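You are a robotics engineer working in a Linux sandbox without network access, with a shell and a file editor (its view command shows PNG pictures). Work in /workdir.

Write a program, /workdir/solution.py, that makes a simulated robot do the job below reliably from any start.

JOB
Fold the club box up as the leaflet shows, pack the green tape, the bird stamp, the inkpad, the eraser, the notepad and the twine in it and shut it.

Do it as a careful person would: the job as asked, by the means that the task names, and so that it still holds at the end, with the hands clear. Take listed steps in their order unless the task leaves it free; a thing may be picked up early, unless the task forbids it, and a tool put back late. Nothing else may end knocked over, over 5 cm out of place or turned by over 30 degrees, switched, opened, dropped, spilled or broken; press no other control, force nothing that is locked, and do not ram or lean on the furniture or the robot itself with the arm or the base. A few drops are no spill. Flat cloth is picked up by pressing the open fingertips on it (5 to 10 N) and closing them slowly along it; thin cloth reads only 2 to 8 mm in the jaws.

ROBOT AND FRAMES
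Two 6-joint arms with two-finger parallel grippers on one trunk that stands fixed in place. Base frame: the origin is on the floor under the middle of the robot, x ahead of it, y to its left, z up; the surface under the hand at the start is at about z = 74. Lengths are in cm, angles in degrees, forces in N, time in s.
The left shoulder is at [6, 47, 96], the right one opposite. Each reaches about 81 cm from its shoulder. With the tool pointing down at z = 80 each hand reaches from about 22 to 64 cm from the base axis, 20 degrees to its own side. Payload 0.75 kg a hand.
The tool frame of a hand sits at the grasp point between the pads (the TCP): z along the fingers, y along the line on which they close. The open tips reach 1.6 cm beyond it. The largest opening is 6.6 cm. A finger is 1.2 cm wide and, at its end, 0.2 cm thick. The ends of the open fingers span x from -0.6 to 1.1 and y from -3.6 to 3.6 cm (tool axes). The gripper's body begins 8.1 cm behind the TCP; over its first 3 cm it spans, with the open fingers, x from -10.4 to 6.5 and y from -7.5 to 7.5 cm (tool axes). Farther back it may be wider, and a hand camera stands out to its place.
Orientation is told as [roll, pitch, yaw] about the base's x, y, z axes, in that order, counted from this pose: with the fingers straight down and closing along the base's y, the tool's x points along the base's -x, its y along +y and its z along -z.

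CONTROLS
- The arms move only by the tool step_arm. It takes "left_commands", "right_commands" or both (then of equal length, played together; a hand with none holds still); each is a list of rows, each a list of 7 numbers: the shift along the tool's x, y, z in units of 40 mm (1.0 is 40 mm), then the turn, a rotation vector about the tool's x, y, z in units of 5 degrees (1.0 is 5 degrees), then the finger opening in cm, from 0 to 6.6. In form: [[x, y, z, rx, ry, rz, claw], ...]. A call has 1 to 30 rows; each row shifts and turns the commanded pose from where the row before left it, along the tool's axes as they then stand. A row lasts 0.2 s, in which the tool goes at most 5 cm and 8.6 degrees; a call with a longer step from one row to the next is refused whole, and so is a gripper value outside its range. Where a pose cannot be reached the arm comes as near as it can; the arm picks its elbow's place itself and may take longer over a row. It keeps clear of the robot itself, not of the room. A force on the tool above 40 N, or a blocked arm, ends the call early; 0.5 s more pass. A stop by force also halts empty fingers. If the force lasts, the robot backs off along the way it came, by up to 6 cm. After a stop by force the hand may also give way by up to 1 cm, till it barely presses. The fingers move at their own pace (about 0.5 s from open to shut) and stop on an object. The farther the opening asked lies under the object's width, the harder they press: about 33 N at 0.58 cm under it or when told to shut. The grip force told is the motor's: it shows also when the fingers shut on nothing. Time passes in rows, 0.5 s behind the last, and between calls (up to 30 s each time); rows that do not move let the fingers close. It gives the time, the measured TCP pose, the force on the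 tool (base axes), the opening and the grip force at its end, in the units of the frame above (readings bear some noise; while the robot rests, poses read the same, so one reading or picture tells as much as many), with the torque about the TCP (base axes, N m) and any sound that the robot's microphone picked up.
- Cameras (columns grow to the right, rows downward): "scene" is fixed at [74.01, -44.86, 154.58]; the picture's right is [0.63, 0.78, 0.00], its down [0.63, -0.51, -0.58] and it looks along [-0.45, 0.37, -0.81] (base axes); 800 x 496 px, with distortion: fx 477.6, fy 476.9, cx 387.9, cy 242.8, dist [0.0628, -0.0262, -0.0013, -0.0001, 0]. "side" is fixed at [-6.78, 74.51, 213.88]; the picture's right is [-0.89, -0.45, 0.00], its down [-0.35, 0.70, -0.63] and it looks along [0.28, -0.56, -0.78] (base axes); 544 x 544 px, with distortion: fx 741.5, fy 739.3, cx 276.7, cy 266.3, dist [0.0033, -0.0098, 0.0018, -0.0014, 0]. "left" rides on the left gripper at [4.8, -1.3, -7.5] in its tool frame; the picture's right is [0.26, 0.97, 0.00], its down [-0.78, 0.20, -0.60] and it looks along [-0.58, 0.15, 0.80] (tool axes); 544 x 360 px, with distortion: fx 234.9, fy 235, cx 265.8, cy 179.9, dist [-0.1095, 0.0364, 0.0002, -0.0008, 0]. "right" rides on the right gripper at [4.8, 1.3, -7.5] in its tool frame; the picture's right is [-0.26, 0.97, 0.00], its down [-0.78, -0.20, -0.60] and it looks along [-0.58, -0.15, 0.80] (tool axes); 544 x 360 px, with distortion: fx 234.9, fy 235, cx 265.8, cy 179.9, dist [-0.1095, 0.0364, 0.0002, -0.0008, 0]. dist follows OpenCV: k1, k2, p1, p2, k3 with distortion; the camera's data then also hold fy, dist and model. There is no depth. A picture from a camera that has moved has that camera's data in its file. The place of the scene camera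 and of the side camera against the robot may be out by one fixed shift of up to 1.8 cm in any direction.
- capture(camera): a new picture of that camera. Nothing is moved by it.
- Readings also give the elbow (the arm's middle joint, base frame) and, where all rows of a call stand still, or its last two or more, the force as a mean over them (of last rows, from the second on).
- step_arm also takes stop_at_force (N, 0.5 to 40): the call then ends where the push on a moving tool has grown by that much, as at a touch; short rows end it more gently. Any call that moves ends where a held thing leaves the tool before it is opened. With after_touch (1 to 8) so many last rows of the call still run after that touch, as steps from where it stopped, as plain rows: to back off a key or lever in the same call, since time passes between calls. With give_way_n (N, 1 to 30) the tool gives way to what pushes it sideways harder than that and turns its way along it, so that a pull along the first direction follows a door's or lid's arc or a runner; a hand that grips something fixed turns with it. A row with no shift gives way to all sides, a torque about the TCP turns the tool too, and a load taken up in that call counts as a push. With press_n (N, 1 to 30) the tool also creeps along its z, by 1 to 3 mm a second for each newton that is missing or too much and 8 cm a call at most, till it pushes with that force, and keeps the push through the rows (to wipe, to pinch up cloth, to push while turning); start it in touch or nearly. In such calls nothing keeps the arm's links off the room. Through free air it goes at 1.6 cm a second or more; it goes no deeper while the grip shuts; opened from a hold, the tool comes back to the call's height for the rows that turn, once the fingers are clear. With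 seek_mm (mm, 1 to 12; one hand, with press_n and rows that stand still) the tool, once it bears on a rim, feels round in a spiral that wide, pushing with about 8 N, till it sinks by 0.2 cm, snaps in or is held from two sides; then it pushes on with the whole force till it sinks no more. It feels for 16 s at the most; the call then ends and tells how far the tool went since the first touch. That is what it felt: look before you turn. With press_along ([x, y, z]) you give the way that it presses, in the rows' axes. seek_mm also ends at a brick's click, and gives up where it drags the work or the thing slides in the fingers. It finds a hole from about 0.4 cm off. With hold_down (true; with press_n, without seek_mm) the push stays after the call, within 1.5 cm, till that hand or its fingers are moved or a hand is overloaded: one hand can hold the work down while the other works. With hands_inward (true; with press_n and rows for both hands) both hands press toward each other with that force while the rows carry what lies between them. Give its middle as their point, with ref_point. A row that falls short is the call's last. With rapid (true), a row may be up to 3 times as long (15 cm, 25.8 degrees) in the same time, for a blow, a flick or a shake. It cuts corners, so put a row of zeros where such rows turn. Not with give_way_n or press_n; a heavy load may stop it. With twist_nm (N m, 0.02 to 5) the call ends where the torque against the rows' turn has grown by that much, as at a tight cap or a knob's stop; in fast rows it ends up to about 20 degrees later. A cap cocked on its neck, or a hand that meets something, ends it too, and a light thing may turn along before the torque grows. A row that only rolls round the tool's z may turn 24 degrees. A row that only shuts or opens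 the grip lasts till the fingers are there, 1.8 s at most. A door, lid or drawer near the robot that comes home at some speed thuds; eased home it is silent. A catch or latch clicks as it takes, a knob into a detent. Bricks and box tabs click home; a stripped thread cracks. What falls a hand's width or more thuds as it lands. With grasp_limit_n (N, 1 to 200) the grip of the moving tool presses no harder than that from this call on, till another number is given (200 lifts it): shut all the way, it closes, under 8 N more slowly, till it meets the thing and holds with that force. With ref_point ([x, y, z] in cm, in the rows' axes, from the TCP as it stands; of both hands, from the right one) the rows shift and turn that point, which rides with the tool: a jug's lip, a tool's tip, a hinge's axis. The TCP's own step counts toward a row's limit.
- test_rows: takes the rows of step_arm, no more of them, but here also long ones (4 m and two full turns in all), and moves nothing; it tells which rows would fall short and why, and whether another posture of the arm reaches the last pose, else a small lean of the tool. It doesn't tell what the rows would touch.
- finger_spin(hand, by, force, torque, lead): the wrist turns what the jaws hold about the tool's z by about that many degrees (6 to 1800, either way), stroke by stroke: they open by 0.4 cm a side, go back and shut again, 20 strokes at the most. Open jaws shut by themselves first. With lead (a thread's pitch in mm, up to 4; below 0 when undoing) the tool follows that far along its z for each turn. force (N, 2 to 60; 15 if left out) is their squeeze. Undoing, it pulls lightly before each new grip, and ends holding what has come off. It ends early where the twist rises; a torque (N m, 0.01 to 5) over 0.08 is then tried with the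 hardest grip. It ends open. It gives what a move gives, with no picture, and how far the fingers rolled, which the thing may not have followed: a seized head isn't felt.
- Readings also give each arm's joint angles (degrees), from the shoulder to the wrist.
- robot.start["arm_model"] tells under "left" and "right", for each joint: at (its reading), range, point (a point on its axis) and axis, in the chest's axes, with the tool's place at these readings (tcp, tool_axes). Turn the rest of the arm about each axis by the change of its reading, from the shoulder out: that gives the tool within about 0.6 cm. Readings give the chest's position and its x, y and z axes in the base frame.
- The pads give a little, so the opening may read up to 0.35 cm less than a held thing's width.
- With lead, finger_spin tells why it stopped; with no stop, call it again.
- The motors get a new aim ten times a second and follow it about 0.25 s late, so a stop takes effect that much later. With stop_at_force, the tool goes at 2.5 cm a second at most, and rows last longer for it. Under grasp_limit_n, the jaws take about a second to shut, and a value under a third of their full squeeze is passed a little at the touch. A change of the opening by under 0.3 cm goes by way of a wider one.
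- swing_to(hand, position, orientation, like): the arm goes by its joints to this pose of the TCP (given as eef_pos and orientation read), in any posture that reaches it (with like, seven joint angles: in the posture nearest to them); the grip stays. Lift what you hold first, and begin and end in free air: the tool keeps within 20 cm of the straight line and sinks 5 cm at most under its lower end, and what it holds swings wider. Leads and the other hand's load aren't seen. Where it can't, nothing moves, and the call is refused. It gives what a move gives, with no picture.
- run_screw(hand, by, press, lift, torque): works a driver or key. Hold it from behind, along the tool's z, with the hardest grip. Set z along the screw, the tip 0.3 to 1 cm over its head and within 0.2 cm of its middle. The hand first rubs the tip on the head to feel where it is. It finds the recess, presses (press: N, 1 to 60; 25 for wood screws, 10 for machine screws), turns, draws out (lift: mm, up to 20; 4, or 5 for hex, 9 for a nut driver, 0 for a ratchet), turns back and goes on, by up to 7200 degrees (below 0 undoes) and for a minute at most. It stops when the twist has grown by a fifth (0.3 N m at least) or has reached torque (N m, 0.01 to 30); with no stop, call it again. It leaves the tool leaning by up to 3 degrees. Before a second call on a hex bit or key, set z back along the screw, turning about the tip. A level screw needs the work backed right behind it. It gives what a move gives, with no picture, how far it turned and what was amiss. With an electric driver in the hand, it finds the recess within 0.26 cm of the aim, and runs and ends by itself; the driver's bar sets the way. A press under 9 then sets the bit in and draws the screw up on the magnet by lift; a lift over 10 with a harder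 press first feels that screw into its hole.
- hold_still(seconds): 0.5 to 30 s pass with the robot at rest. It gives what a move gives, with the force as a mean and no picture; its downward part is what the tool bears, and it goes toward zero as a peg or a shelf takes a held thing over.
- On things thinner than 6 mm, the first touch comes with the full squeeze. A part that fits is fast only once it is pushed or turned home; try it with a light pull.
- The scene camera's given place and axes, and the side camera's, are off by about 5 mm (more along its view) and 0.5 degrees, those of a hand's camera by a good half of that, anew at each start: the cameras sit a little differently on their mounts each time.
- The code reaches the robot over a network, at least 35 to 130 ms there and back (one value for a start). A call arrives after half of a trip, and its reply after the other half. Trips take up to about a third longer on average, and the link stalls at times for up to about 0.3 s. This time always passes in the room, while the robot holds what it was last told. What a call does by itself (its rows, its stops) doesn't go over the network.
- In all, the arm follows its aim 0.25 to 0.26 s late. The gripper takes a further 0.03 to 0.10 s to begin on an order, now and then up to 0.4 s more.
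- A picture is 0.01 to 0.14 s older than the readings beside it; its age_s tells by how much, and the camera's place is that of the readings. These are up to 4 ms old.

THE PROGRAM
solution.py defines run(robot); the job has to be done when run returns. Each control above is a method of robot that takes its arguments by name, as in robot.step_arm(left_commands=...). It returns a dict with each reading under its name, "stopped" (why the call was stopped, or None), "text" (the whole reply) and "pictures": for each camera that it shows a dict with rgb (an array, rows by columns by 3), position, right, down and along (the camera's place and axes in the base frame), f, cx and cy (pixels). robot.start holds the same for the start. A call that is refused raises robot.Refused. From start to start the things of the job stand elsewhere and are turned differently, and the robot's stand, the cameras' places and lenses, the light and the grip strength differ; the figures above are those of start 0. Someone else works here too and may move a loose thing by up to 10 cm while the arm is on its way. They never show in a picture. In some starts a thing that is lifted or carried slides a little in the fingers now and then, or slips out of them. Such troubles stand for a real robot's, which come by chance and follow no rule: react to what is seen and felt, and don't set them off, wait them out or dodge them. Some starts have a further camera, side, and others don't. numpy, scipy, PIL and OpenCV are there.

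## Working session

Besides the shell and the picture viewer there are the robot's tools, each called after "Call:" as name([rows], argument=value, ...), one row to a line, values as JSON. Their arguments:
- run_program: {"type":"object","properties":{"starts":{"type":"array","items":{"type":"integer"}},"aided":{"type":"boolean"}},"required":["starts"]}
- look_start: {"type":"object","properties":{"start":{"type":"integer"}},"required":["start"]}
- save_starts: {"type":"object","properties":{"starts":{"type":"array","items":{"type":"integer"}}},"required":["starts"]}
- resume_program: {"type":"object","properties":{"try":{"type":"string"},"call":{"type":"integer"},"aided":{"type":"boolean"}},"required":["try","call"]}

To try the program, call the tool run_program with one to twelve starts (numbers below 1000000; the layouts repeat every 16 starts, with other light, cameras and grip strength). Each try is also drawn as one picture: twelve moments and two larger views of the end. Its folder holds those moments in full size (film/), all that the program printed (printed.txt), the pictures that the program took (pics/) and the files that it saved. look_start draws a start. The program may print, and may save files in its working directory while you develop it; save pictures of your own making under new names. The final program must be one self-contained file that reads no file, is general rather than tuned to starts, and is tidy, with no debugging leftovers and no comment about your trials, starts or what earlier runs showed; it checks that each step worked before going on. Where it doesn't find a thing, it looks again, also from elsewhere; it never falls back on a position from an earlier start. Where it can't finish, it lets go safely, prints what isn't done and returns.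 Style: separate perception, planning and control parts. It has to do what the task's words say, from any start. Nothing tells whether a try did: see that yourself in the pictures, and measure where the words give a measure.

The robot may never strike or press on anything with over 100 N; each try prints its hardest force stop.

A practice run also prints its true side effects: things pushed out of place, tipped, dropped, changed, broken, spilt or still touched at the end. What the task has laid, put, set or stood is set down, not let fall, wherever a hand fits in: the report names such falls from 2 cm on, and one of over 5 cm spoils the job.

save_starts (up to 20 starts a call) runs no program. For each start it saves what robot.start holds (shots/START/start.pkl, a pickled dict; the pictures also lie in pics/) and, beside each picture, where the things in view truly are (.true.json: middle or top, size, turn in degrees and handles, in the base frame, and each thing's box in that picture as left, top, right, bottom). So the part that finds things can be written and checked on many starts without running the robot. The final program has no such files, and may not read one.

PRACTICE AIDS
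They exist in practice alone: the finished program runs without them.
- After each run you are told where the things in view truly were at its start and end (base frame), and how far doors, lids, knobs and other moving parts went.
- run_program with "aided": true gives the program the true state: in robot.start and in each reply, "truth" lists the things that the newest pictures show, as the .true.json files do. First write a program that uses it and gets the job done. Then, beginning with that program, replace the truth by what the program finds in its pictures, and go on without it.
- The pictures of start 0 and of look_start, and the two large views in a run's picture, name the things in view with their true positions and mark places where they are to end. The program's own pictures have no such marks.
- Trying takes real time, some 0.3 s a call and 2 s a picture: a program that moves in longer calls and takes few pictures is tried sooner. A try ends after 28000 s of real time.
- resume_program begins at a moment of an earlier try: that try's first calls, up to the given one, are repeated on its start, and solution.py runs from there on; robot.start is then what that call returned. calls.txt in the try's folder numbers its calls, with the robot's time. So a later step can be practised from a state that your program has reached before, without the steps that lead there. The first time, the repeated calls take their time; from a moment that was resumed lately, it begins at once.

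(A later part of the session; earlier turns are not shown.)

```bash
cd /workdir; ls; wc -l lib/*.py; cat lib/geo.py lib/card.py lib/kin.py
```

```text
__pycache__
cal.pk
dev0.py
lib
pics
runs
shots
show.py
solution.py
start0
t1.py
t10.py
t11.py
t12.py
t2.py
t3.py
t4.py
t5.py
t6.py
t7.py
t8.py
t9.py
util.py
v
   97 lib/card.py
   92 lib/dev.py
   47 lib/ex.py
  172 lib/fold.py
   72 lib/geo.py
   44 lib/kin.py
  181 lib/motion.py
   75 lib/shape.py
  165 lib/vision.py
  165 lib/world.py
 1110 total
import numpy as np
import cv2
from scipy.spatial.transform import Rotation as Rot

# ---------------------------------------------------------------------------------------------
# Geometry
# ---------------------------------------------------------------------------------------------
X, Y, Z = np.eye(3)
TOOL_DOWN = np.diag([-1.0, 1.0, -1.0])


def vec(*values):
    return np.array(values, float)


def unit(v):
    return v / np.linalg.norm(v)


def turn(axis, degrees):
    """Rotation matrix about an axis."""
    return cv2.Rodrigues(unit(np.asarray(axis, float)) * np.radians(degrees))[0]


def from_rotvec(degrees):
    return cv2.Rodrigues(np.radians(np.asarray(degrees, float)))[0]


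def to_rotvec(R):
    return Rot.from_matrix(R).as_rotvec(degrees=True)


def pose(p=(0, 0, 0), R=None):
    T = np.eye(4)
    T[:3, 3] = p
    if R is not None:
        T[:3, :3] = R
    return T


def inverse(T):
    return pose(-T[:3, :3].T @ T[:3, 3], T[:3, :3].T)


def apply(T, points):
    return np.asarray(points, float) @ T[:3, :3].T + T[:3, 3]


def about(point, axis, degrees):
    """Rigid turn about a line."""
    R = turn(axis, degrees)
    return pose(point - R @ point, R)


def blend(A, B, t):
    R = A[:3, :3] @ from_rotvec(t * to_rotvec(A[:3, :3].T @ B[:3, :3]))
    return pose((1 - t) * A[:3, 3] + t * B[:3, 3], R)


def gap(A, B):
    """Distance and angle between two poses."""
    return (np.linalg.norm(A[:3, 3] - B[:3, 3]),
            np.linalg.norm(to_rotvec(A[:3, :3].T @ B[:3, :3])))


def wrap(degrees):
    return (degrees + 180.0) % 360.0 - 180.0


def tool_pose(reading, hand):
    R = Rot.from_euler("xyz", reading[hand + "_orientation"], degrees=True).as_matrix()
    return pose(reading[hand + "_eef_pos"], R @ TOOL_DOWN)
from geo import *

# ---------------------------------------------------------------------------------------------
# The box: its blank in the box frame (x from the front wall to the lid, y to the left, z up)
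# ---------------------------------------------------------------------------------------------
CARD = 0.15                       # thickness
HALF_X, HALF_Y = 5.67, 9.15       # the floor, to its creases
EAR_X, WALL, WALL_TOP, LID = 5.31, 4.5, 0.66, 10.28
WING_Y = 8.67


def mirrored(half):
    return half + [(x, -y) for x, y in reversed(half)]


def make_panels():
    """name: (parent, point of the crease, axis of the fold, outline in the flat blank)."""
    x1, x2, x3, x4 = HALF_X + WALL, HALF_X + WALL + WALL_TOP, HALF_X + WALL + LID, 15.1
    panels = {
        "floor": (None, None, None, mirrored([(-HALF_X, HALF_Y), (-EAR_X, HALF_Y), (EAR_X, HALF_Y), (HALF_X, HALF_Y)])),
        "front": ("floor", (-HALF_X, 0), Y, mirrored([(-x1, 8.85), (-x1, HALF_Y), (-HALF_X, HALF_Y)])),
        "top": ("front", (-x1, 0), Y, mirrored([(-x2, 8.85), (-x1, 8.85)])),
        "inner": ("top", (-x2, 0), Y, mirrored([(-x4, 3.4), (-15.35, 3.5), (-15.35, 6.6), (-x4, 6.7), (-x4, 8.6), (-x2, 8.85)])),
        "back": ("floor", (HALF_X, 0), -Y, mirrored([(HALF_X, HALF_Y), (x1, HALF_Y), (x1, WING_Y)])),
        "lid": ("back", (x1, 0), -Y, mirrored([(x1, WING_Y), (10.5, WING_Y), (19.8, WING_Y), (x3, WING_Y), (x3, 8.25)])),
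        "flap": ("lid", (x3, 0), -Y, mirrored([(x3, 8.25), (24.15, 7.1)])),
    }
    for s, tag in ((1, "+"), (-1, "-")):
        def sided(points):
            return [(x, s * y) for x, y in points]
        panels["side" + tag] = ("floor", (0, s * HALF_Y), s * X, sided(
            [(-EAR_X, HALF_Y), (-EAR_X, 9.42), (-EAR_X, 13.5), (-EAR_X, 13.68), (EAR_X, 13.68), (EAR_X, 13.5), (EAR_X, 9.42), (EAR_X, HALF_Y)]))
        panels["front ear" + tag] = ("side" + tag, (-EAR_X, 0), Y, sided(
            [(-EAR_X, 9.42), (-11.13, 9.42), (-11.13, 12.55), (-9.05, 13.5), (-EAR_X, 13.5)]))
        panels["back ear" + tag] = ("side" + tag, (EAR_X, 0), -Y, sided(
            [(EAR_X, 9.42), (10.62, 9.42), (10.62, 12.5), (8.5, 13.5), (EAR_X, 13.5)]))
        panels["wing" + tag] = ("lid", (0, s * WING_Y), s * X, sided(
            [(10.5, WING_Y), (11.15, 10.02), (12.7, 11.35), (14.85, 12.43), (18.4, 12.43), (19.8, WING_Y)]))
    return panels


PANELS = make_panels()
NAMES = list(PANELS)
HINGES = NAMES[1:]
OUTLINES = {n: np.array([(x, y, CARD / 2) for x, y in p[3]]) for n, p in PANELS.items()}
SLOTS = [[(-5.17, s * 3.15), (-4.77, s * 3.15), (-4.77, s * 6.95), (-5.17, s * 6.95)] for s in (1, -1)]


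def panel_frames(base, angles):
    """For each panel the transform that takes it from the flat blank to where it is."""
    frames = {"floor": base}
    for name in HINGES:
        parent, point, axis, _ = PANELS[name]
        frames[name] = frames[parent] @ about(vec(*point, CARD / 2), axis, angles.get(name, 0.0))
    return frames


def inside(outline, points):
    """Which of the points (x, y) lie inside the outline."""
    a, b = outline[:, :2], np.roll(outline[:, :2], -1, 0)
    x, y = points[:, :1], points[:, 1:2]
    with np.errstate(divide="ignore", invalid="ignore"):
        crossing = ((a[:, 1] > y) != (b[:, 1] > y)) & (x < a[:, 0] + (y - a[:, 1]) * (b[:, 0] - a[:, 0]) / (b[:, 1] - a[:, 1]))
    return crossing.sum(1) % 2 == 1


def edge_samples(step=0.45):
    """Points along all edges: panel, point, outward normal, and the panel beyond a crease (or -1)."""
    rows = []
    loops = [(i, OUTLINES[n], 1) for i, n in enumerate(NAMES)]
    loops += [(0, np.array([(x, y, CARD / 2) for x, y in slot]), -1) for slot in SLOTS]
    for index, outline, sign in loops:
        for a, b in zip(outline, np.roll(outline, -1, 0)):
            length = np.linalg.norm(b - a)
            if length < 0.6:
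                continue
            normal = np.cross(unit(b - a), Z)
            if inside(outline, ((a + b) / 2 + 0.02 * normal)[None])[0] == (sign > 0):
                normal = -normal
            count = max(1, int(length / step))
            for t in (np.arange(count) + 0.5) / count:
                point = a + t * (b - a)
                beyond = [j for j, n in enumerate(NAMES)
                          if sign > 0 and j != index and inside(OUTLINES[n], (point + 0.03 * normal)[None])[0]]
                rows.append((index, point, normal, beyond[0] if beyond else -1))
    return [np.array(column) for column in zip(*rows)]


EDGE_PANEL, EDGE_POINT, EDGE_NORMAL, EDGE_BEYOND = edge_samples()


def carried_by(hinge):
    """Indices of the panels that turn with a crease."""
    return [NAMES.index(hinge)] + [i for n in HINGES if PANELS[n][0] == hinge for i in carried_by(n)]


CARRIED = {name: carried_by(name) for name in HINGES}
from geo import *


class Kinematics:
    """Forward and inverse kinematics of one arm, from the robot's own arm model."""
    MOVING = [0, 1, 3, 4, 5, 6]

    def __init__(self, model, chest):
        keep = self.MOVING
        self.at = np.array(model["at"])[keep]
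        self.limits = np.array(model["range"])[keep]
        self.points = np.array(model["point"])[keep] + chest
        self.axes = np.array([unit(vec(*model["axis"][i])) for i in keep])
        u, _, vt = np.linalg.svd(np.array(model["tool_axes"]).T)
        self.tool = pose(np.array(model["tcp"]) + chest, u @ vt)
        self.shoulder = self.points[1]

    def forward(self, q):
        """The tool's pose, and the point and axis of each joint."""
        T, points, axes = np.eye(4), [], []
        for point, axis, angle in zip(self.points, self.axes, q - self.at):
            points.append(apply(T, point))
            axes.append(T[:3, :3] @ axis)
            T = T @ about(point, axis, angle)
        return T @ self.tool, np.array(points), np.array(axes)

    def jacobian(self, q):
        """Shift (cm) and turn (degrees) of the tool per degree of each joint."""
        T, points, axes = self.forward(q)
        return T, np.vstack([np.radians(np.cross(axes, T[:3, 3] - points)).T, axes.T])

    def solve(self, target, q):
        """Joint angles for a pose, starting from q; None if it is out of reach."""
        q = np.array(q, float)
        weight = vec(1, 1, 1, 0.3, 0.3, 0.3)
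        for _ in range(40):
            T, J = self.jacobian(q)
            error = weight * np.r_[target[:3, 3] - T[:3, 3], to_rotvec(target[:3, :3] @ T[:3, :3].T)]
            if np.linalg.norm(error) < 0.01:
                return q
            J = weight[:, None] * J
            step = J.T @ np.linalg.solve(J @ J.T + 1e-4 * np.eye(6), error)
            q = np.clip(q + step * min(1.0, 20.0 / np.abs(step).max()), *self.limits.T)
        return None
```

```bash
cd /workdir; cat lib/motion.py lib/shape.py lib/fold.py
```

```text
from world import *

# ---------------------------------------------------------------------------------------------
# Control
# ---------------------------------------------------------------------------------------------
OPEN, SHUT = 6.6, 0.0


class Trouble(Exception):
    """A step could not be done as planned."""


class Arm:
    """One arm's command, and how far each of its soft joints trails that command."""
    FRICTION = vec(0.18, 1.15, 0.55, 0.15, 0.35, 0.3)
    SAG = vec(-0.03, -0.5, 0.05, 0.3, -0.2, -0.1)
    STIFFNESS = vec(270, 530, 480, 140, 160, 30)      # N cm per degree
    push = load = None

    def __init__(self, hand, kinematics, reading):
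        self.hand, self.kinematics = hand, kinematics
        self.grip = reading[hand + "_gripper_width"]
        self.lag = np.stack([self.SAG, self.FRICTION], 1)
        self.lag_covariance = np.array([np.diag([0.3, 0.25 * f]) ** 2 for f in self.FRICTION])
        self.read(reading)
        self.aim = self.q.copy()
        self.sense = np.zeros(6)
        self.command = self.q + self.SAG * [0, 0.6, 0, 0, 0, 0]

    def read(self, reading):
        rough = np.array(reading[self.hand + "_joint angles"])[Kinematics.MOVING]
        exact = self.kinematics.solve(tool_pose(reading, self.hand), rough)
        self.q = rough if exact is None or np.abs(exact - rough).max() > 0.6 else exact
        self.width = reading[self.hand + "_gripper_width"]
        self.force = vec(*reading[self.hand + "_force"])

    def learn(self, before, settled):
        """Update the joints' sag and friction from a move through free air."""
        travel = np.abs(self.q - before)
        for i in range(6):
            self.lag_covariance[i, 0, 0] += (0.004 * travel.sum() * (0.2, 1, 1, 1.5, 1.5, 1)[i]) ** 2 + 0.01 ** 2
            if settled[i]:
                h, P = vec(1, self.sense[i]), self.lag_covariance[i]
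                gain = P @ h / (h @ P @ h + 0.04 ** 2)
                self.lag[i] += gain * (self.command[i] - self.q[i] - h @ self.lag[i])
                self.lag_covariance[i] = P - np.outer(gain, h @ P)
        self.lag[:, 1] = np.clip(self.lag[:, 1], 0.4 * self.FRICTION, 1.8 * self.FRICTION)

    def commands(self, aims):
        """Joint commands that make the soft joints follow these aims, and the run since each reversal."""
        commands, sense, run = [], self.sense.copy(), np.zeros(6)
        last = self.aim + (0 if self.load is None else self.load)
        for aim in aims:
            self.load = np.zeros(6)
            if self.push is not None:
                self.load = np.degrees(self.kinematics.jacobian(aim)[1][:3]).T @ self.push / self.STIFFNESS
            aim = aim + self.load
            step = aim - last
            new = np.where(np.abs(step) > 0.015, np.sign(step), sense)
            if not commands and np.abs((new - sense) * self.lag[:, 1]).max() > 0.2:
                commands.append(last + self.lag[:, 0] + 0.85 * new * self.lag[:, 1])
            run = np.where(new == sense, run, 0) + np.abs(step)
            sense, last = new, aim
            commands.append(aim + self.lag[:, 0] + sense * self.lag[:, 1])
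        return commands, sense, run


class Mover:
    """Moves the fingertips along true poses, through step_arm."""
    ROW_SHIFT, ROW_TURN = 4.9, 8.4

    def __init__(self, robot, world, reading):
        self.robot, self.world, self.reading = robot, world, reading
        self.arms = {h: Arm(h, world.kinematics[h], reading) for h in HANDS}

    def tip(self, hand):
        return self.world.tip(hand, self.arms[hand].q)

    def aimed(self, hand):
        return self.world.tip(hand, self.arms[hand].aim)

    def joint_path(self, hand, poses):
        q, path = self.arms[hand].aim, []
        for target in poses:
            q = self.world.joints_for(hand, target, q)
            if q is None:
                raise Trouble(f"the {hand} hand cannot reach {np.round(target[:3, 3], 1)}")
            path.append(q)
        return path

    def line(self, hand, targets, speed=15.0, spin=38.0):
        """Poses along straight lines through the targets, one for each row (speed in cm/s, spin in deg/s)."""
        poses, last = [], self.aimed(hand)
        for target in targets:
            distance, angle = gap(last, target)
            count = max(1, int(np.ceil(max(distance / speed, angle / spin) / 0.2 - 1e-6)))
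            poses += [blend(last, target, (i + 1) / count) for i in range(count)]
            last = target
        return poses

    def follow(self, paths, grips=None, free=False, **options):
        """Play joint paths, given for one hand or both, together."""
        grips = grips or {}
        plans = {}
        for hand, path in paths.items():
            arm = self.arms[hand]
            commands, sense, run = arm.commands(path)
            plans[hand] = (commands, sense, run, arm.q.copy())
        length = max(len(plan[0]) for plan in plans.values())
        tracks = {h: [self.arms[h].command] + plan[0] + [plan[0][-1]] * (length - len(plan[0])) for h, plan in plans.items()}
        openings = {}
        for hand in paths:
            given = list(np.atleast_1d(grips.get(hand, self.arms[hand].grip)))
            lead = len(plans[hand][0]) - len(paths[hand]) if len(given) > 1 else 0
            openings[hand] = (given[:1] * lead + given + given[-1:] * length)[:length]
        rows = self._rows(tracks, openings)
        for first in range(0, len(next(iter(rows.values()))), 30):
            self._call({h: r[first:first + 30] for h, r in rows.items()}, options)
        for hand, (commands, sense, run, before) in plans.items():
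            arm = self.arms[hand]
            arm.command, arm.aim, arm.sense, arm.grip = commands[-1], paths[hand][-1], sense, openings[hand][-1]
            if free:
                arm.learn(before, (run > 0.1) & (np.abs(arm.q - before) > 0.08))
                arm.aim = arm.q.copy()

    def _rows(self, tracks, openings):
        poses = {h: [self.arms[h].kinematics.forward(q)[0] for q in track] for h, track in tracks.items()}
        rows = {h: [] for h in tracks}
        for i in range(len(next(iter(openings.values())))):
            gaps = np.array([gap(p[i], p[i + 1]) for p in poses.values()])
            parts = max(1, int(np.ceil((gaps / [self.ROW_SHIFT, self.ROW_TURN]).max())))
            for hand, p in poses.items():
                for k in range(parts):
                    step = inverse(blend(p[i], p[i + 1], k / parts)) @ blend(p[i], p[i + 1], (k + 1) / parts)
                    rows[hand].append([*map(float, step[:3, 3] / 4), *map(float, to_rotvec(step[:3, :3]) / 5),
                                       float(np.clip(openings[hand][i], SHUT, OPEN))])
        return rows

    def _call(self, rows, options):
        reply = self.robot.step_arm(**{h + "_commands": r for h, r in rows.items()}, **options)
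        self._take(reply)
        short = [key for key in reply if "out of reach" in key]
        if reply["stopped"] or short:
            for hand in rows:
                arm = self.arms[hand]
                arm.command, arm.aim, arm.sense = arm.q.copy(), arm.q.copy(), np.zeros(6)
            raise Trouble(str(reply["stopped"] or short[0]))

    def move(self, hand, targets, grip=None, speed=15.0, spin=38.0, free=False, **options):
        targets = [targets] if np.ndim(targets) == 2 else targets
        path = self.joint_path(hand, self.line(hand, targets, speed, spin))
        self.follow({hand: path}, None if grip is None else {hand: grip}, free, **options)

    def place(self, hand, targets, grip=None, speed=15.0, within=0.1):
        """Move through free air and correct till the fingertips are there."""
        self.move(hand, targets, grip, speed, free=True)
        target = targets if np.ndim(targets) == 2 else targets[-1]
        for _ in range(2):
            if gap(self.tip(hand), target)[0] > within:
                self.move(hand, target, free=True)

    def press(self, hand, force, **options):
        """Push with this force from now on, through the give of the joints."""
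        self.arms[hand].push = force
        self.follow({hand: [self.arms[hand].aim]}, **options)

    def wait(self, seconds):
        self._take(self.robot.hold_still(seconds=seconds))

    def _take(self, reading):
        self.reading = reading
        for arm in self.arms.values():
            arm.read(reading)

    def set_grip(self, hand, opening, **options):
        self.follow({hand: [self.arms[hand].aim] * 2}, {hand: opening}, **options)

    def picture(self, camera):
        picture = Picture(camera, self.robot.capture(camera=camera)["pictures"][camera])
        self.world.attach(picture, self.arms[camera].q if camera in HANDS else None)
        return picture
from card import *

# ---------------------------------------------------------------------------------------------
# The gripper's shape, in the tip frame (origin between the fingertips, z along the fingers)
# ---------------------------------------------------------------------------------------------
FINGER_LENGTH = 7.0
BODY = [((-3.1, -7.5, -12.6), (2.9, 7.5, -9.6)), ((2.9, -3.0, -11.1), (5.9, 3.0, -9.0)),
        ((-11.2, -2.7, -15.6), (-3.1, 2.7, -11.1)), ((-3.5, -3.3, -23.0), (3.0, 3.3, -12.6))]


def block_points(low, high, step):
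    axes = [np.linspace(a, b, int((b - a) / step) + 2) for a, b in zip(low, high)]
    points = np.stack(np.meshgrid(*axes), -1).reshape(-1, 3)
    return points[((points == low) | (points == high)).any(1)]


def finger_surface(step):
    """Points on the finger on the +y side when the jaws are shut."""
    rows = []
    for back in np.arange(0, FINGER_LENGTH, step):
        low, high = vec(-0.47 - 0.356 * back, 0.097 * back), vec(0.48 + 0.203 * back, min(0.28 + 0.426 * back, 2.7))
        rows.append(np.c_[block_points_2d(low, high, step * (1 + 0.4 * back)), ])
        rows[-1] = np.c_[rows[-1], np.full(len(rows[-1]), -back)]
    return np.vstack(rows)


def block_points_2d(low, high, step):
    axes = [np.linspace(a, b, int((b - a) / step) + 2) for a, b in zip(low, high)]
    points = np.stack(np.meshgrid(*axes), -1).reshape(-1, 2)
    return points[((points == low) | (points == high)).any(1)]


FINGER = finger_surface(0.1)
CARRIAGE = block_points((-2.9, 0.3, -9.6), (2.3, 2.7, -FINGER_LENGTH), 0.8)
BODY_POINTS = np.vstack([block_points(low, high, 0.9) for low, high in BODY])


def finger_points(opening, side, points=FINGER):
    return (points + [0, opening / 2, 0]) * [1, side, 1]


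def hand_points(opening):
    finger = np.vstack([FINGER[::5], CARRIAGE])
    return np.vstack([finger_points(opening, 1, finger), finger_points(opening, -1, finger), BODY_POINTS])


def outline_distance(outline, points):
    """How far points (x, y) lie outside an outline."""
    a = outline[:, :2]
    d = np.roll(a, -1, 0) - a
    offset = points[:, None, :2] - a
    t = np.clip((offset * d).sum(2) / ((d * d).sum(1) + 1e-9), 0, 1)
    return np.linalg.norm(offset - t[..., None] * d, axis=2).min(1) * ~inside(outline, points)


def panel_distance(name, frame, points):
    local = apply(inverse(frame), points)
    return np.hypot(outline_distance(OUTLINES[name], local), np.maximum(np.abs(local[:, 2] - CARD / 2) - CARD / 2, 0))


def crease_frame(name):
    """A crease in the flat blank: x out along its panel, z up; folding turns x toward z."""
    _, point, axis, _ = PANELS[name]
    out = np.cross(Z, axis)
    return pose(vec(*point, CARD / 2), np.stack([out, np.cross(Z, out), Z], 1))


def pushed_angle(name, points, near):
    """The angle to which points, given in the frame of the parent panel, push a panel from behind."""
    crease = crease_frame(name)
    x, y, z = apply(inverse(crease), points).T
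    radius = np.hypot(x, z)
    angle = near + wrap(np.degrees(np.arctan2(z, x) + np.arcsin(np.minimum(CARD / 2 / radius, 1))) - near)
    touching = inside(OUTLINES[name], apply(crease, np.c_[radius, y, 0 * y]))
    return angle[touching].max() if touching.any() else -np.inf
from motion import *
from shape import *

SIDE = {"left": 1, "right": -1}
TAG = {"left": "+", "right": "-"}
OTHER = {"left": "right", "right": "left"}
SET_SHARE = 0.6                   # the share of a held fold that stays in a crease


def aim(lean, azimuth, yaw):
    """Tool axes: turned by yaw about the vertical, then leant so that they point toward azimuth."""
    a = np.radians(azimuth)
    return turn([np.sin(a), -np.cos(a), 0], lean) @ turn(Z, yaw) @ TOOL_DOWN


def inward(hand, lean, yaw=0.0):
    """Tool axes that lean out to the hand's own side."""
    return aim(lean, -90 * SIDE[hand], yaw)


def by_finger(point, R, opening, side):
    """The pose that puts the tip of the finger on this side of the tool's y at a point."""
    return pose(point, R) @ pose((0, -side * opening / 2, 0))


def polar(radius, degrees):
    return vec(radius * np.cos(np.radians(degrees)), 0, radius * np.sin(np.radians(degrees)))


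def steps(first, last, size):
    return np.linspace(first, last, int(np.ceil(abs(last - first) / size)) + 1)


class Folder:
    """The hand movements that fold the box."""
    WORK_POSE = pose((35.5, -6.0, TABLE), turn(Z, 3))
    REST = {"left": pose((32, 20, TABLE + 14), aim(25, -70, -60)), "right": pose((33, -32, TABLE + 14), aim(20, 70, 55))}

    def __init__(self, world, mover):
        self.world, self.mover = world, mover

    def on_box(self, point, R):
        return self.world.box @ pose(point, R)

    def note(self, *what):
        pass

    def travel(self, hand, target, grip=None, height=7.0):
        """Up, across and down to a pose."""
        start = self.mover.aimed(hand)
        level = max(TABLE + height, min(start[2, 3], target[2, 3]))
        way = [pose((*T[:2, 3], max(level, T[2, 3])), T[:3, :3]) for T in (start, target)]
        self.mover.place(hand, [T for T, end in zip(way, (start, target)) if T[2, 3] > end[2, 3] + 0.2] + [target], grip)

    def rest(self, hand):
        self.mover.arms[hand].push = None
        start = self.mover.aimed(hand)
        lifted = pose((*start[:2, 3], max(start[2, 3], TABLE + 8)), start[:3, :3])
        self.mover.move(hand, lifted, free=True)
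        self.mover.move(hand, self.REST[hand], OPEN, free=True)

    def pin(self, hand, point, R, force=16.0, opening=SHUT):
        """Hold the card down on the table with the fingertips."""
        lowest = apply(pose(R=R), hand_points(opening))[:, 2].min()
        at = self.on_box((*point, CARD - lowest), R)
        self.travel(hand, pose(0.8 * Z) @ at, opening)
        self.mover.move(hand, at, speed=3)
        self.mover.press(hand, -force * Z)

    def slide(self, hand, target, point=(2.0, 0.0)):
        """Slide the box to a pose, by pressing on its floor with both fingertips."""
        start = self.world.box
        change = to_rotvec(target[:3, :3] @ start[:3, :3].T)[2]
        R = start[:3, :3].T @ aim(12, -55 * SIDE[hand], -55 * SIDE[hand] - change / 2)
        self.pin(hand, point, R, 9.0, OPEN)
        held = inverse(start) @ self.mover.aimed(hand)
        self.mover.move(hand, target @ held, speed=5, spin=20)
        moved = self.mover.tip(hand) @ inverse(held)
        self.world.x[:2], self.world.x[5] = moved[:2, 3], self.world.x[5] + change
        self.mover.arms[hand].push = None
        self.mover.move(hand, pose(6 * Z) @ self.mover.aimed(hand), free=True)
        self.world.loosen(0.6, 3.0)

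    def pinch_up(self, hand, name, along, width, squeeze=11.0, force=22.0, tilt=16.0):
        """Start a flat flap: one fingertip holds its parent down while the other lifts its edge."""
        mover, arm = self.mover, self.mover.arms[hand]
        crease = self.world.frames()[PANELS[name][0]] @ crease_frame(name) @ pose((0, along, 0))
        inner = -1 if crease[:3, 0] @ vec(-0.3, 1, 0) > 0 else 1

        def at(degrees, opening, x, lift=0.0):
            R = turn(-Y, degrees) @ turn(Z, 90 * inner) @ TOOL_DOWN
            return crease @ by_finger((x, 0, CARD / 2 + lift), R, opening, inner)
        x = width + 0.35 - OPEN
        self.travel(hand, at(-2.2, OPEN, x, 0.8), OPEN)
        mover.move(hand, at(-2.2, OPEN, x), speed=3)
        mover.press(hand, -force * Z)
        self.note(hand, "pressed")
        mover.follow({hand: [arm.aim] * 5}, {hand: SHUT}, grasp_limit_n=squeeze)
        self.note(hand, "squeezed")
        opening = arm.width
        x = apply(inverse(crease) @ mover.tip(hand), (0, inner * opening / 2, 0))[0]
        mover.move(hand, [at(a, opening - 0.15 * (a / 17) ** 2, x) for a in steps(0, tilt, 2.4)], spin=12)
        mover.wait(1.5)
        self.note(hand, "lifted")
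        held = arm.width > opening - 0.5
        arm.push = None
        mover.move(hand, at(tilt, arm.width, x, 0.5))
        mover.move(hand, at(0, OPEN, x, 5), OPEN, free=True, grasp_limit_n=200)
        return held

    def pushed(self, hand, name):
        """The angle to which the fingers now push a panel, by the arm's readings."""
        arm = self.mover.arms[hand]
        T = inverse(self.world.frames()[PANELS[name][0]]) @ self.mover.tip(hand)
        return max(pushed_angle(name, apply(T, finger_points(arm.width, side)), 100) for side in (1, -1))

    def sweep(self, hand, name, along, width, goal):
        """Slip a finger under a started flap, fold it right over and hold it there."""
        mover, opening, radius = self.mover, 2.4, width - 0.55
        crease = self.world.frames()[PANELS[name][0]] @ crease_frame(name) @ pose((0, along, 0))
        R = self.world.box[:3, :3] @ inward(hand, 45)

        def at(r, degrees):
            return by_finger(apply(crease, polar(r, degrees)), R, opening, SIDE[hand])
        self.travel(hand, at(width + 1.1, 9), opening)
        mover.move(hand, [at(width + 0.7, 1.7), at(radius + 0.1, 2.2)], speed=3)
        self.note(hand, "under")
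        mover.move(hand, [at(radius, a) for a in steps(2, goal, 9)[1:]], speed=4)
        more = np.clip(goal - self.pushed(hand, name), 0, 8)
        self.note(hand, "over", self.pushed(hand, name))
        mover.move(hand, at(radius, goal + more), speed=3)
        mover.wait(5)
        self.note(hand, "held", self.pushed(hand, name))
        mover.move(hand, [at(radius, a) for a in steps(goal, 70, 12)[1:]] + [at(width + 3, 60)], speed=6)
        self.world.expect(name, SET_SHARE * goal, 6)

    def fold_ear(self, hand, end, staple=2.5):
        """Swing an ear in with one finger, then press it toward its side wall between the jaws."""
        s = SIDE[hand]

        def at(u, v, z, lean, opening):
            point = (end * (EAR_X - u), s * (HALF_Y - v), z)
            return self.world.box @ by_finger(point, inward(hand, lean), opening, -s)
        swing = [(-4.2, -0.6, 1.2, 30, 0), (-4.1, 0.8, 1.2, 30, 0), (-3.6, 2.1, 1.2, 30, 0), (-2.9, 3.2, 1.2, 27, 0),
                 (-2.3, 3.8, 1.6, 19, 2.5), (-1.9, 4.1, 1.9, 12, 5), (-1.6, 4.2, 2.0, 10, OPEN)]
        press = [(-0.4, 4.2, 2.0, 10, OPEN), (1.0, 4.1, 2.0, 10, OPEN), (2.2, 3.8, 2.0, 9, 5.8),
                 (3.0, 3.2, 2.0, 8, 4.4), (3.2, staple - 0.15, 2.0, 6, staple)]
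        self.travel(hand, at(-4.2, -2.0, 1.2, 30, 0), SHUT)
        self.play(hand, [(at(*key), key[-1]) for key in swing], 4)
        self.note(hand, "swung")
        self.play(hand, [(at(*key), key[-1]) for key in press], 3)
        self.note(hand, "stapled")
        self.mover.wait(5)
        self.note(hand, "held")
        back = press[-2::-1] + [swing[-1], (-2.6, 4.0, 3.0, 10, OPEN), (-2.8, 3.0, 7.5, 10, OPEN)]
        self.play(hand, [(at(*key), key[-1]) for key in back], 6)
        self.world.expect(("front ear" if end < 0 else "back ear") + TAG[hand], 88, 8)

    def play(self, hand, keys, speed, **options):
        """Move through poses, each with its finger opening."""
        poses, openings, last = [], [], (self.mover.aimed(hand), self.mover.arms[hand].grip)
        for target, opening in keys:
            distance, angle = gap(last[0], target)
            count = int(np.ceil(max(distance / speed, angle / 35, abs(opening - last[1]) / 6, 0.01) / 0.2))
            for t in np.arange(1, count + 1) / count:
                poses.append(blend(last[0], target, t))
                openings.append(last[1] + t * (opening - last[1]))
            last = target, opening
        self.mover.follow({hand: self.mover.joint_path(hand, poses)}, {hand: openings}, **options)

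    def pin_floor(self, hand, x=0.0, force=16.0):
        self.pin(hand, (x, 2.2 * SIDE[hand]), inward(hand, 28), force)
```

```bash
cd /workdir; cat lib/dev.py lib/ex.py t12.py solution.py
```

```text
"""development harness: logging, checkpoints, overlays"""
import sys, os, pickle, time, traceback
from motion import *
from PIL import Image
np.set_printoptions(precision=2,suppress=True,linewidth=200)
SH={'left side':'side+','right side':'side-','left front ear':'front ear+','right front ear':'front ear-','left back ear':'back ear+','right back ear':'back ear-','front wall':'front','wall top':'top','inner wall':'inner','back wall':'back','lid':'lid','lid flap':'flap','left lid wing':'wing+','right lid wing':'wing-'}
def log(*a):
    with open('log.txt','a') as f: print(*[np.round(x,2) if isinstance(x,(float,np.floating)) else x for x in a],file=f)
class Link:
    def __init__(s,robot,calls=0): s._r=robot; s.calls=calls; s.start=robot.start; s.Refused=robot.Refused; s.truth=robot.start.get('truth'); s.last=robot.start
    def __getattr__(s,n):
        if n.startswith('_'): raise AttributeError(n)
        def f(**k):
            s.calls+=1; r=getattr(s._r,n)(**k); s.truth=r.get('truth',s.truth)
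            if 'time_s' in r: s.last=r
            for key in r:
                if 'sound' in key or 'heard' in key or 'microphone' in key: log('   SOUND',key,r[key])
            return r
        return f
def tstr(link):
    o=[]
    for t in link.truth or []:
        if t['name']=='club box': o.append('box %s %s t%s'%(t['centre'],t['yaw'],t['tilt']))
        elif 'now' in t and abs(t['now'])>.4: o.append('%s=%.0f'%(SH.get(t['name'][9:],t['name']),t['now']))
    return ' '.join(o)
def tang(link): return {SH[t['name'][9:]]:t['now'] for t in link.truth or [] if 'now' in t and t['name'][9:] in SH}
def overlay(W,p,e=None,k=1):
    im=p.rgb.copy()
    if k!=1: im=cv2.resize(im,None,fx=k,fy=k,interpolation=cv2.INTER_CUBIC)
    if e is None: e=Edges(p,W.camera_pose(p),W.frames()); e.found=e.visible=np.ones(len(e.pixels),bool)
    for u,f,v,s in zip(e.pixels,e.found,e.visible,e.silhouette):
        cv2.circle(im,(int((u[0]+.5)*k),int((u[1]+.5)*k)),1,((0,150,0) if s else (0,0,255)) if f else (255,0,0) if v else (120,120,120),-1)
    return im
def aim(tilt,az,yaz):
    a=np.radians(az); return turn([np.sin(a),-np.cos(a),0],tilt)@turn(Z,yaz)@TOOL_DOWN
class Dev:
    def __init__(s,robot,resume=None):
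        if resume:
            s.W,arms,calls=pickle.load(open('/workdir/runs/%s.ck'%resume,'rb')); s.link=Link(robot,calls)
            s.M=Mover.__new__(Mover); s.M.robot,s.M.world,s.M.arms,s.M.reading=s.link,s.W,arms,robot.start; return
        s.link=Link(robot); st=robot.start; s.W=W=World(st); s.M=Mover(s.link,W,st)
        pics=[Picture(c,p) for c,p in st['pictures'].items()]
        for p in pics:
            if p.camera in HANDS: log('mount',W.set_mount(p.camera,p,st),W.shift[p.camera]); W.attach(p,s.M.arms[p.camera].q)
        t=[t for t in st['truth'] if t['name']=='club box'][0]; W.x[:2]=t['centre'][:2]; W.x[5]=t['yaw']+90
        W.P[0,0]=W.P[1,1]=.05**2; W.P[5,5]=.3**2
        log('fit',W.update(pics),W.x[:6])
    def ck(s,name):
        pickle.dump((s.W,s.M.arms,s.link.calls),open(name+'.ck','wb')); log('CK',name,s.link.calls)
    def B(s,p,R=None): return s.W.box@pose(p,R)
    def st(s,h,tag=''):
        a=s.M.arms[h]; Bi=inverse(s.W.box)
        log(s.link.calls,tag,h[0],'tip',(Bi@s.M.tip(h))[:3,3],'F',Bi[:3,:3]@a.force,'w',a.width,'|',tstr(s.link))
    def look(s,*cams,fit=True):
        ps=[s.M.picture(c) for c in cams]
        pickle.dump((s.W,ps,s.link.truth),open('look%03d.pk'%s.link.calls,'wb'))
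        if fit:
            q=s.W.update(ps); log(s.link.calls,'look',cams,q,s.W.x[:6],{k:round(v) for k,v in s.W.angles.items() if abs(v)>.5},'|',tstr(s.link))
        for i,p in enumerate(ps): Image.fromarray(overlay(s.W,p,s.W.edges[i]) if fit else p.rgb).save('o%03d_%s.png'%(s.link.calls,p.camera))
        return ps
def guard(f):
    def run(robot):
        try: f(robot)
        except Exception: log("ERR",[(f.name,f.lineno) for f in traceback.extract_tb(sys.exc_info()[2])],traceback.format_exc().strip().split("\n")[-1][:300])
    return run
def startno(): return int(os.getcwd().split('start')[-1].split('_')[0].split('/')[0])
def tbox(link):
    t=[t for t in link.truth or [] if t['name']=='club box']
    return t[0] if t else None
def record(d):
    """log command minus reading and joint torques after each follow"""
    M=d.M; old=M.follow; data=[]
    def follow(paths,*a,**k):
        old(paths,*a,**k)
        for h in paths:
            arm=M.arms[h]; T,J=arm.kinematics.jacobian(arm.q); r=M.reading
            tau=np.degrees(J[:3]).T@np.array(r[h+'_force'])/100+J[3:].T@np.array(r[h+'_ft_torque'])
            data.append((h,arm.command-arm.q,tau,arm.q.copy()))
        pickle.dump(data,open('stiff.pk','wb'))
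    M.follow=follow
from shape import *
from scipy.spatial import cKDTree
def clear(W,hands,skip=()):
    """design check: hands = {name:(tip pose, opening)}"""
    out=[]; P={h:apply(T,hand_points(w)) for h,(T,w) in hands.items()}; F=W.frames()
    for h,p in P.items():
        T=hands[h][0]; wrist=apply(T,[-.6,0,-21.6]); nb=len(BODY_POINTS)
        plat=np.hypot(np.maximum(p[:,0]-17,0),np.maximum(p[:,2]-83.3,0)).min()
        ds={n:panel_distance(n,F[n],p).min() for n in NAMES if n not in skip}
        out.append('%s reach %.0f plat %.1f low %.2f body %.1f %s'%(h[0],np.linalg.norm(wrist-W.kinematics[h].shoulder),plat,p[:,2].min()-74,p[-nb:,2].min()-74,' '.join('%s:%.1f'%(n,v) for n,v in ds.items() if v<.8)))
    if len(P)==2: out.append('hands %.1f'%cKDTree(P['left']).query(P['right'])[0].min())
    return ' | '.join(out)
"""dev wrapper of the folder: truth logging, dry runs"""
from dev import *
from fold import *
class F(Folder):
    def __init__(s,robot,resume=None):
        s.d=Dev(robot,resume); s.link=s.d.link; s.W=s.world=s.d.W; s.M=s.mover=s.d.M; s.ck=s.d.ck; s.last={}
    def note(s,h,*tag):
        a=s.M.arms[h]; Bi=inverse(s.W.box); t=tbox(s.link); A=tang(s.link)
        ch=' '.join('%s=%.0f'%(k,v) for k,v in A.items() if abs(v-s.last.get(k,0))>1.5); s.last.update({k:v for k,v in A.items() if abs(v-s.last.get(k,0))>1.5})
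        log(s.link.calls,*tag,h[0],(Bi@s.M.tip(h))[:3,3],'F',(Bi[:3,:3]@a.force).round().astype(int),'w',a.width,'|',t and '%s %s %s'%(t['centre'],t['yaw']+90,t['tilt'] or ''),ch)
    def look(s,*cams,shift=.4,yaw=1.5):
        W=s.W; W.loosen(shift,yaw)
        for k,v in tang(s.link).items():
            if abs(v)>1.5 or abs(W.angles[k])>1.5: W.expect(k,v,4)
        ps=[s.M.picture(c) for c in cams]; pickle.dump((W,ps,s.link.truth),open('look%03d.pk'%s.link.calls,'wb'))
        q=W.update(ps); t=tbox(s.link); A=tang(s.link)
        log(s.link.calls,'look',*cams,q,W.x[[0,1,5]],t and (t['centre'][:2],t['yaw']+90),' '.join('%s:%.0f/%.0f'%(k,W.angles[k],v) for k,v in A.items() if abs(v)>1.5))
        for i,p in enumerate(ps): Image.fromarray(overlay(W,p,W.edges[i])).save('o%03d_%s.png'%(s.link.calls,p.camera))
class DryMover(Mover):
    def follow(s,paths,grips=None,free=False,**o):
        for h,path in paths.items():
            a=s.arms[h]; g=list(np.atleast_1d((grips or {}).get(h,a.grip))); g=(g+g[-1:]*len(path))[:len(path)]
            if 'grasp_limit_n' in o and g[-1]==0: g=[6.1]*len(path)
            for i,(q,w) in enumerate(zip(path,g)):
                a.q=a.aim=q; a.width=a.grip=w
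                if i%s.every==0 or i==len(path)-1: s.scan(h)
            s.rows+=len(path)+3
    def scan(s,h):
        W=s.world; T=s.tip(h); p=apply(T,hand_points(s.arms[h].width)); o=OTHER[h]; F_=W.frames(); nb=len(BODY_POINTS)
        v={'reach':60.5-np.linalg.norm(apply(T,[-.6,0,-21.6])-W.kinematics[h].shoulder),'plat':np.hypot(np.maximum(p[:,0]-17,0),np.maximum(p[:,2]-83.3,0)).min(),
           'body':p[-nb:,2].min()-74,'hands':cKDTree(apply(s.tip(o),hand_points(s.arms[o].width))).query(p[::3])[0].min()}
        v.update({n:panel_distance(n,F_[n],p[p[:,2]<95]).min() for n in NAMES if (p[:,2]<95).any()})
        for k,x in v.items(): s.worst[k]=min(x,s.worst.get(k,99))
    def wait(s,t): s.rows+=5*t
class Dry(Folder):
    def __init__(s,box=None,start=5):
        sys.path.append('/workdir'); from util import load
        st=load(start); s.W=s.world=W=World(st); s.M=s.mover=DryMover(None,W,st); s.M.worst={}; s.M.rows=0; s.M.every=2
        B=s.WORK_POSE if box is None else box; W.x[:2]=B[:2,3]; W.x[5]=to_rotvec(B[:3,:3])[2]
    def note(s,h,*tag):
        w=s.M.worst; print('%4.0f'%(s.M.rows/5),h[0],*[round(x,1) if isinstance(x,float) else x for x in tag],'|',' '.join('%s %.1f'%(k,v) for k,v in w.items() if v<{'reach':6,'plat':4,'body':3,'hands':6}.get(k,.5))); s.M.worst={}
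    def look(s,*a,**k): pass
    def ck(s,n): pass
    def set(s,**k):
        for n,v in k.items():
            for h in HINGES:
                if h.replace(' ','_').rstrip('+-')==n: s.W.expect(h,v,1)
import sys; sys.path[:0]=['lib']
from ex import *
f=Dry()
f.rest('left'); f.pinch_up('right','side-',0,4.53); f.pin_floor('left'); f.note('left','pin'); f.sweep('right','side-',0,4.53,137); f.rest('right'); f.rest('left')
f.pinch_up('left','side+',0,4.53); f.travel('left',f.on_box((0,16,7),inward('left',45))); f.pin_floor('right');f.note('right','pin'); f.sweep('left','side+',0,4.53,137)
old=f.play
def play(h,keys,sp):
    for k in keys: old(h,[k],sp); print('%.0f'%f.pushed(h,name),end=' ')
f.play=play
for e,name in((-1,'front ear+'),(1,'back ear+')): f.fold_ear('left',e); f.note('left','out')
import sys; sys.path[:0]=['/workdir/lib']
from ex import *
@guard
def run(robot):
    d=Ex(robot,'014_start0/b'); M=d.M; B=d.B; W=d.W
    H=hinge_frame(W,'side-'); R=aim(45,90,0); w=2.
    def F(r,a): return pose(apply(H,[r*np.cos(np.radians(a)),0,r*np.sin(np.radians(a))]),W.box[:3,:3]@R)@pose([0,w/2,0])
    s=lambda t:d.st('right',t,['side-'])
    def arc(a,b): M.move('right',[F(3.9,a) for a in np.linspace(a,b,int(abs(a-b)/9)+2)[1:]],speed=4)
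    s('start'); M.place('right',F(4,50),w)
    for goal,hold in((140,0),(140,20),(140,0),(155,0),(168,0),(174,0),(176,10)):
        arc(50,goal); s((goal,hold))
        if hold: d.link.hold_still(seconds=hold); s('  held')
        arc(goal,50); s('  back'); d.link.hold_still(seconds=3); s('  3s')
    d.link.hold_still(seconds=30); s('  30s');d.link.hold_still(seconds=30); s('  60s')
```

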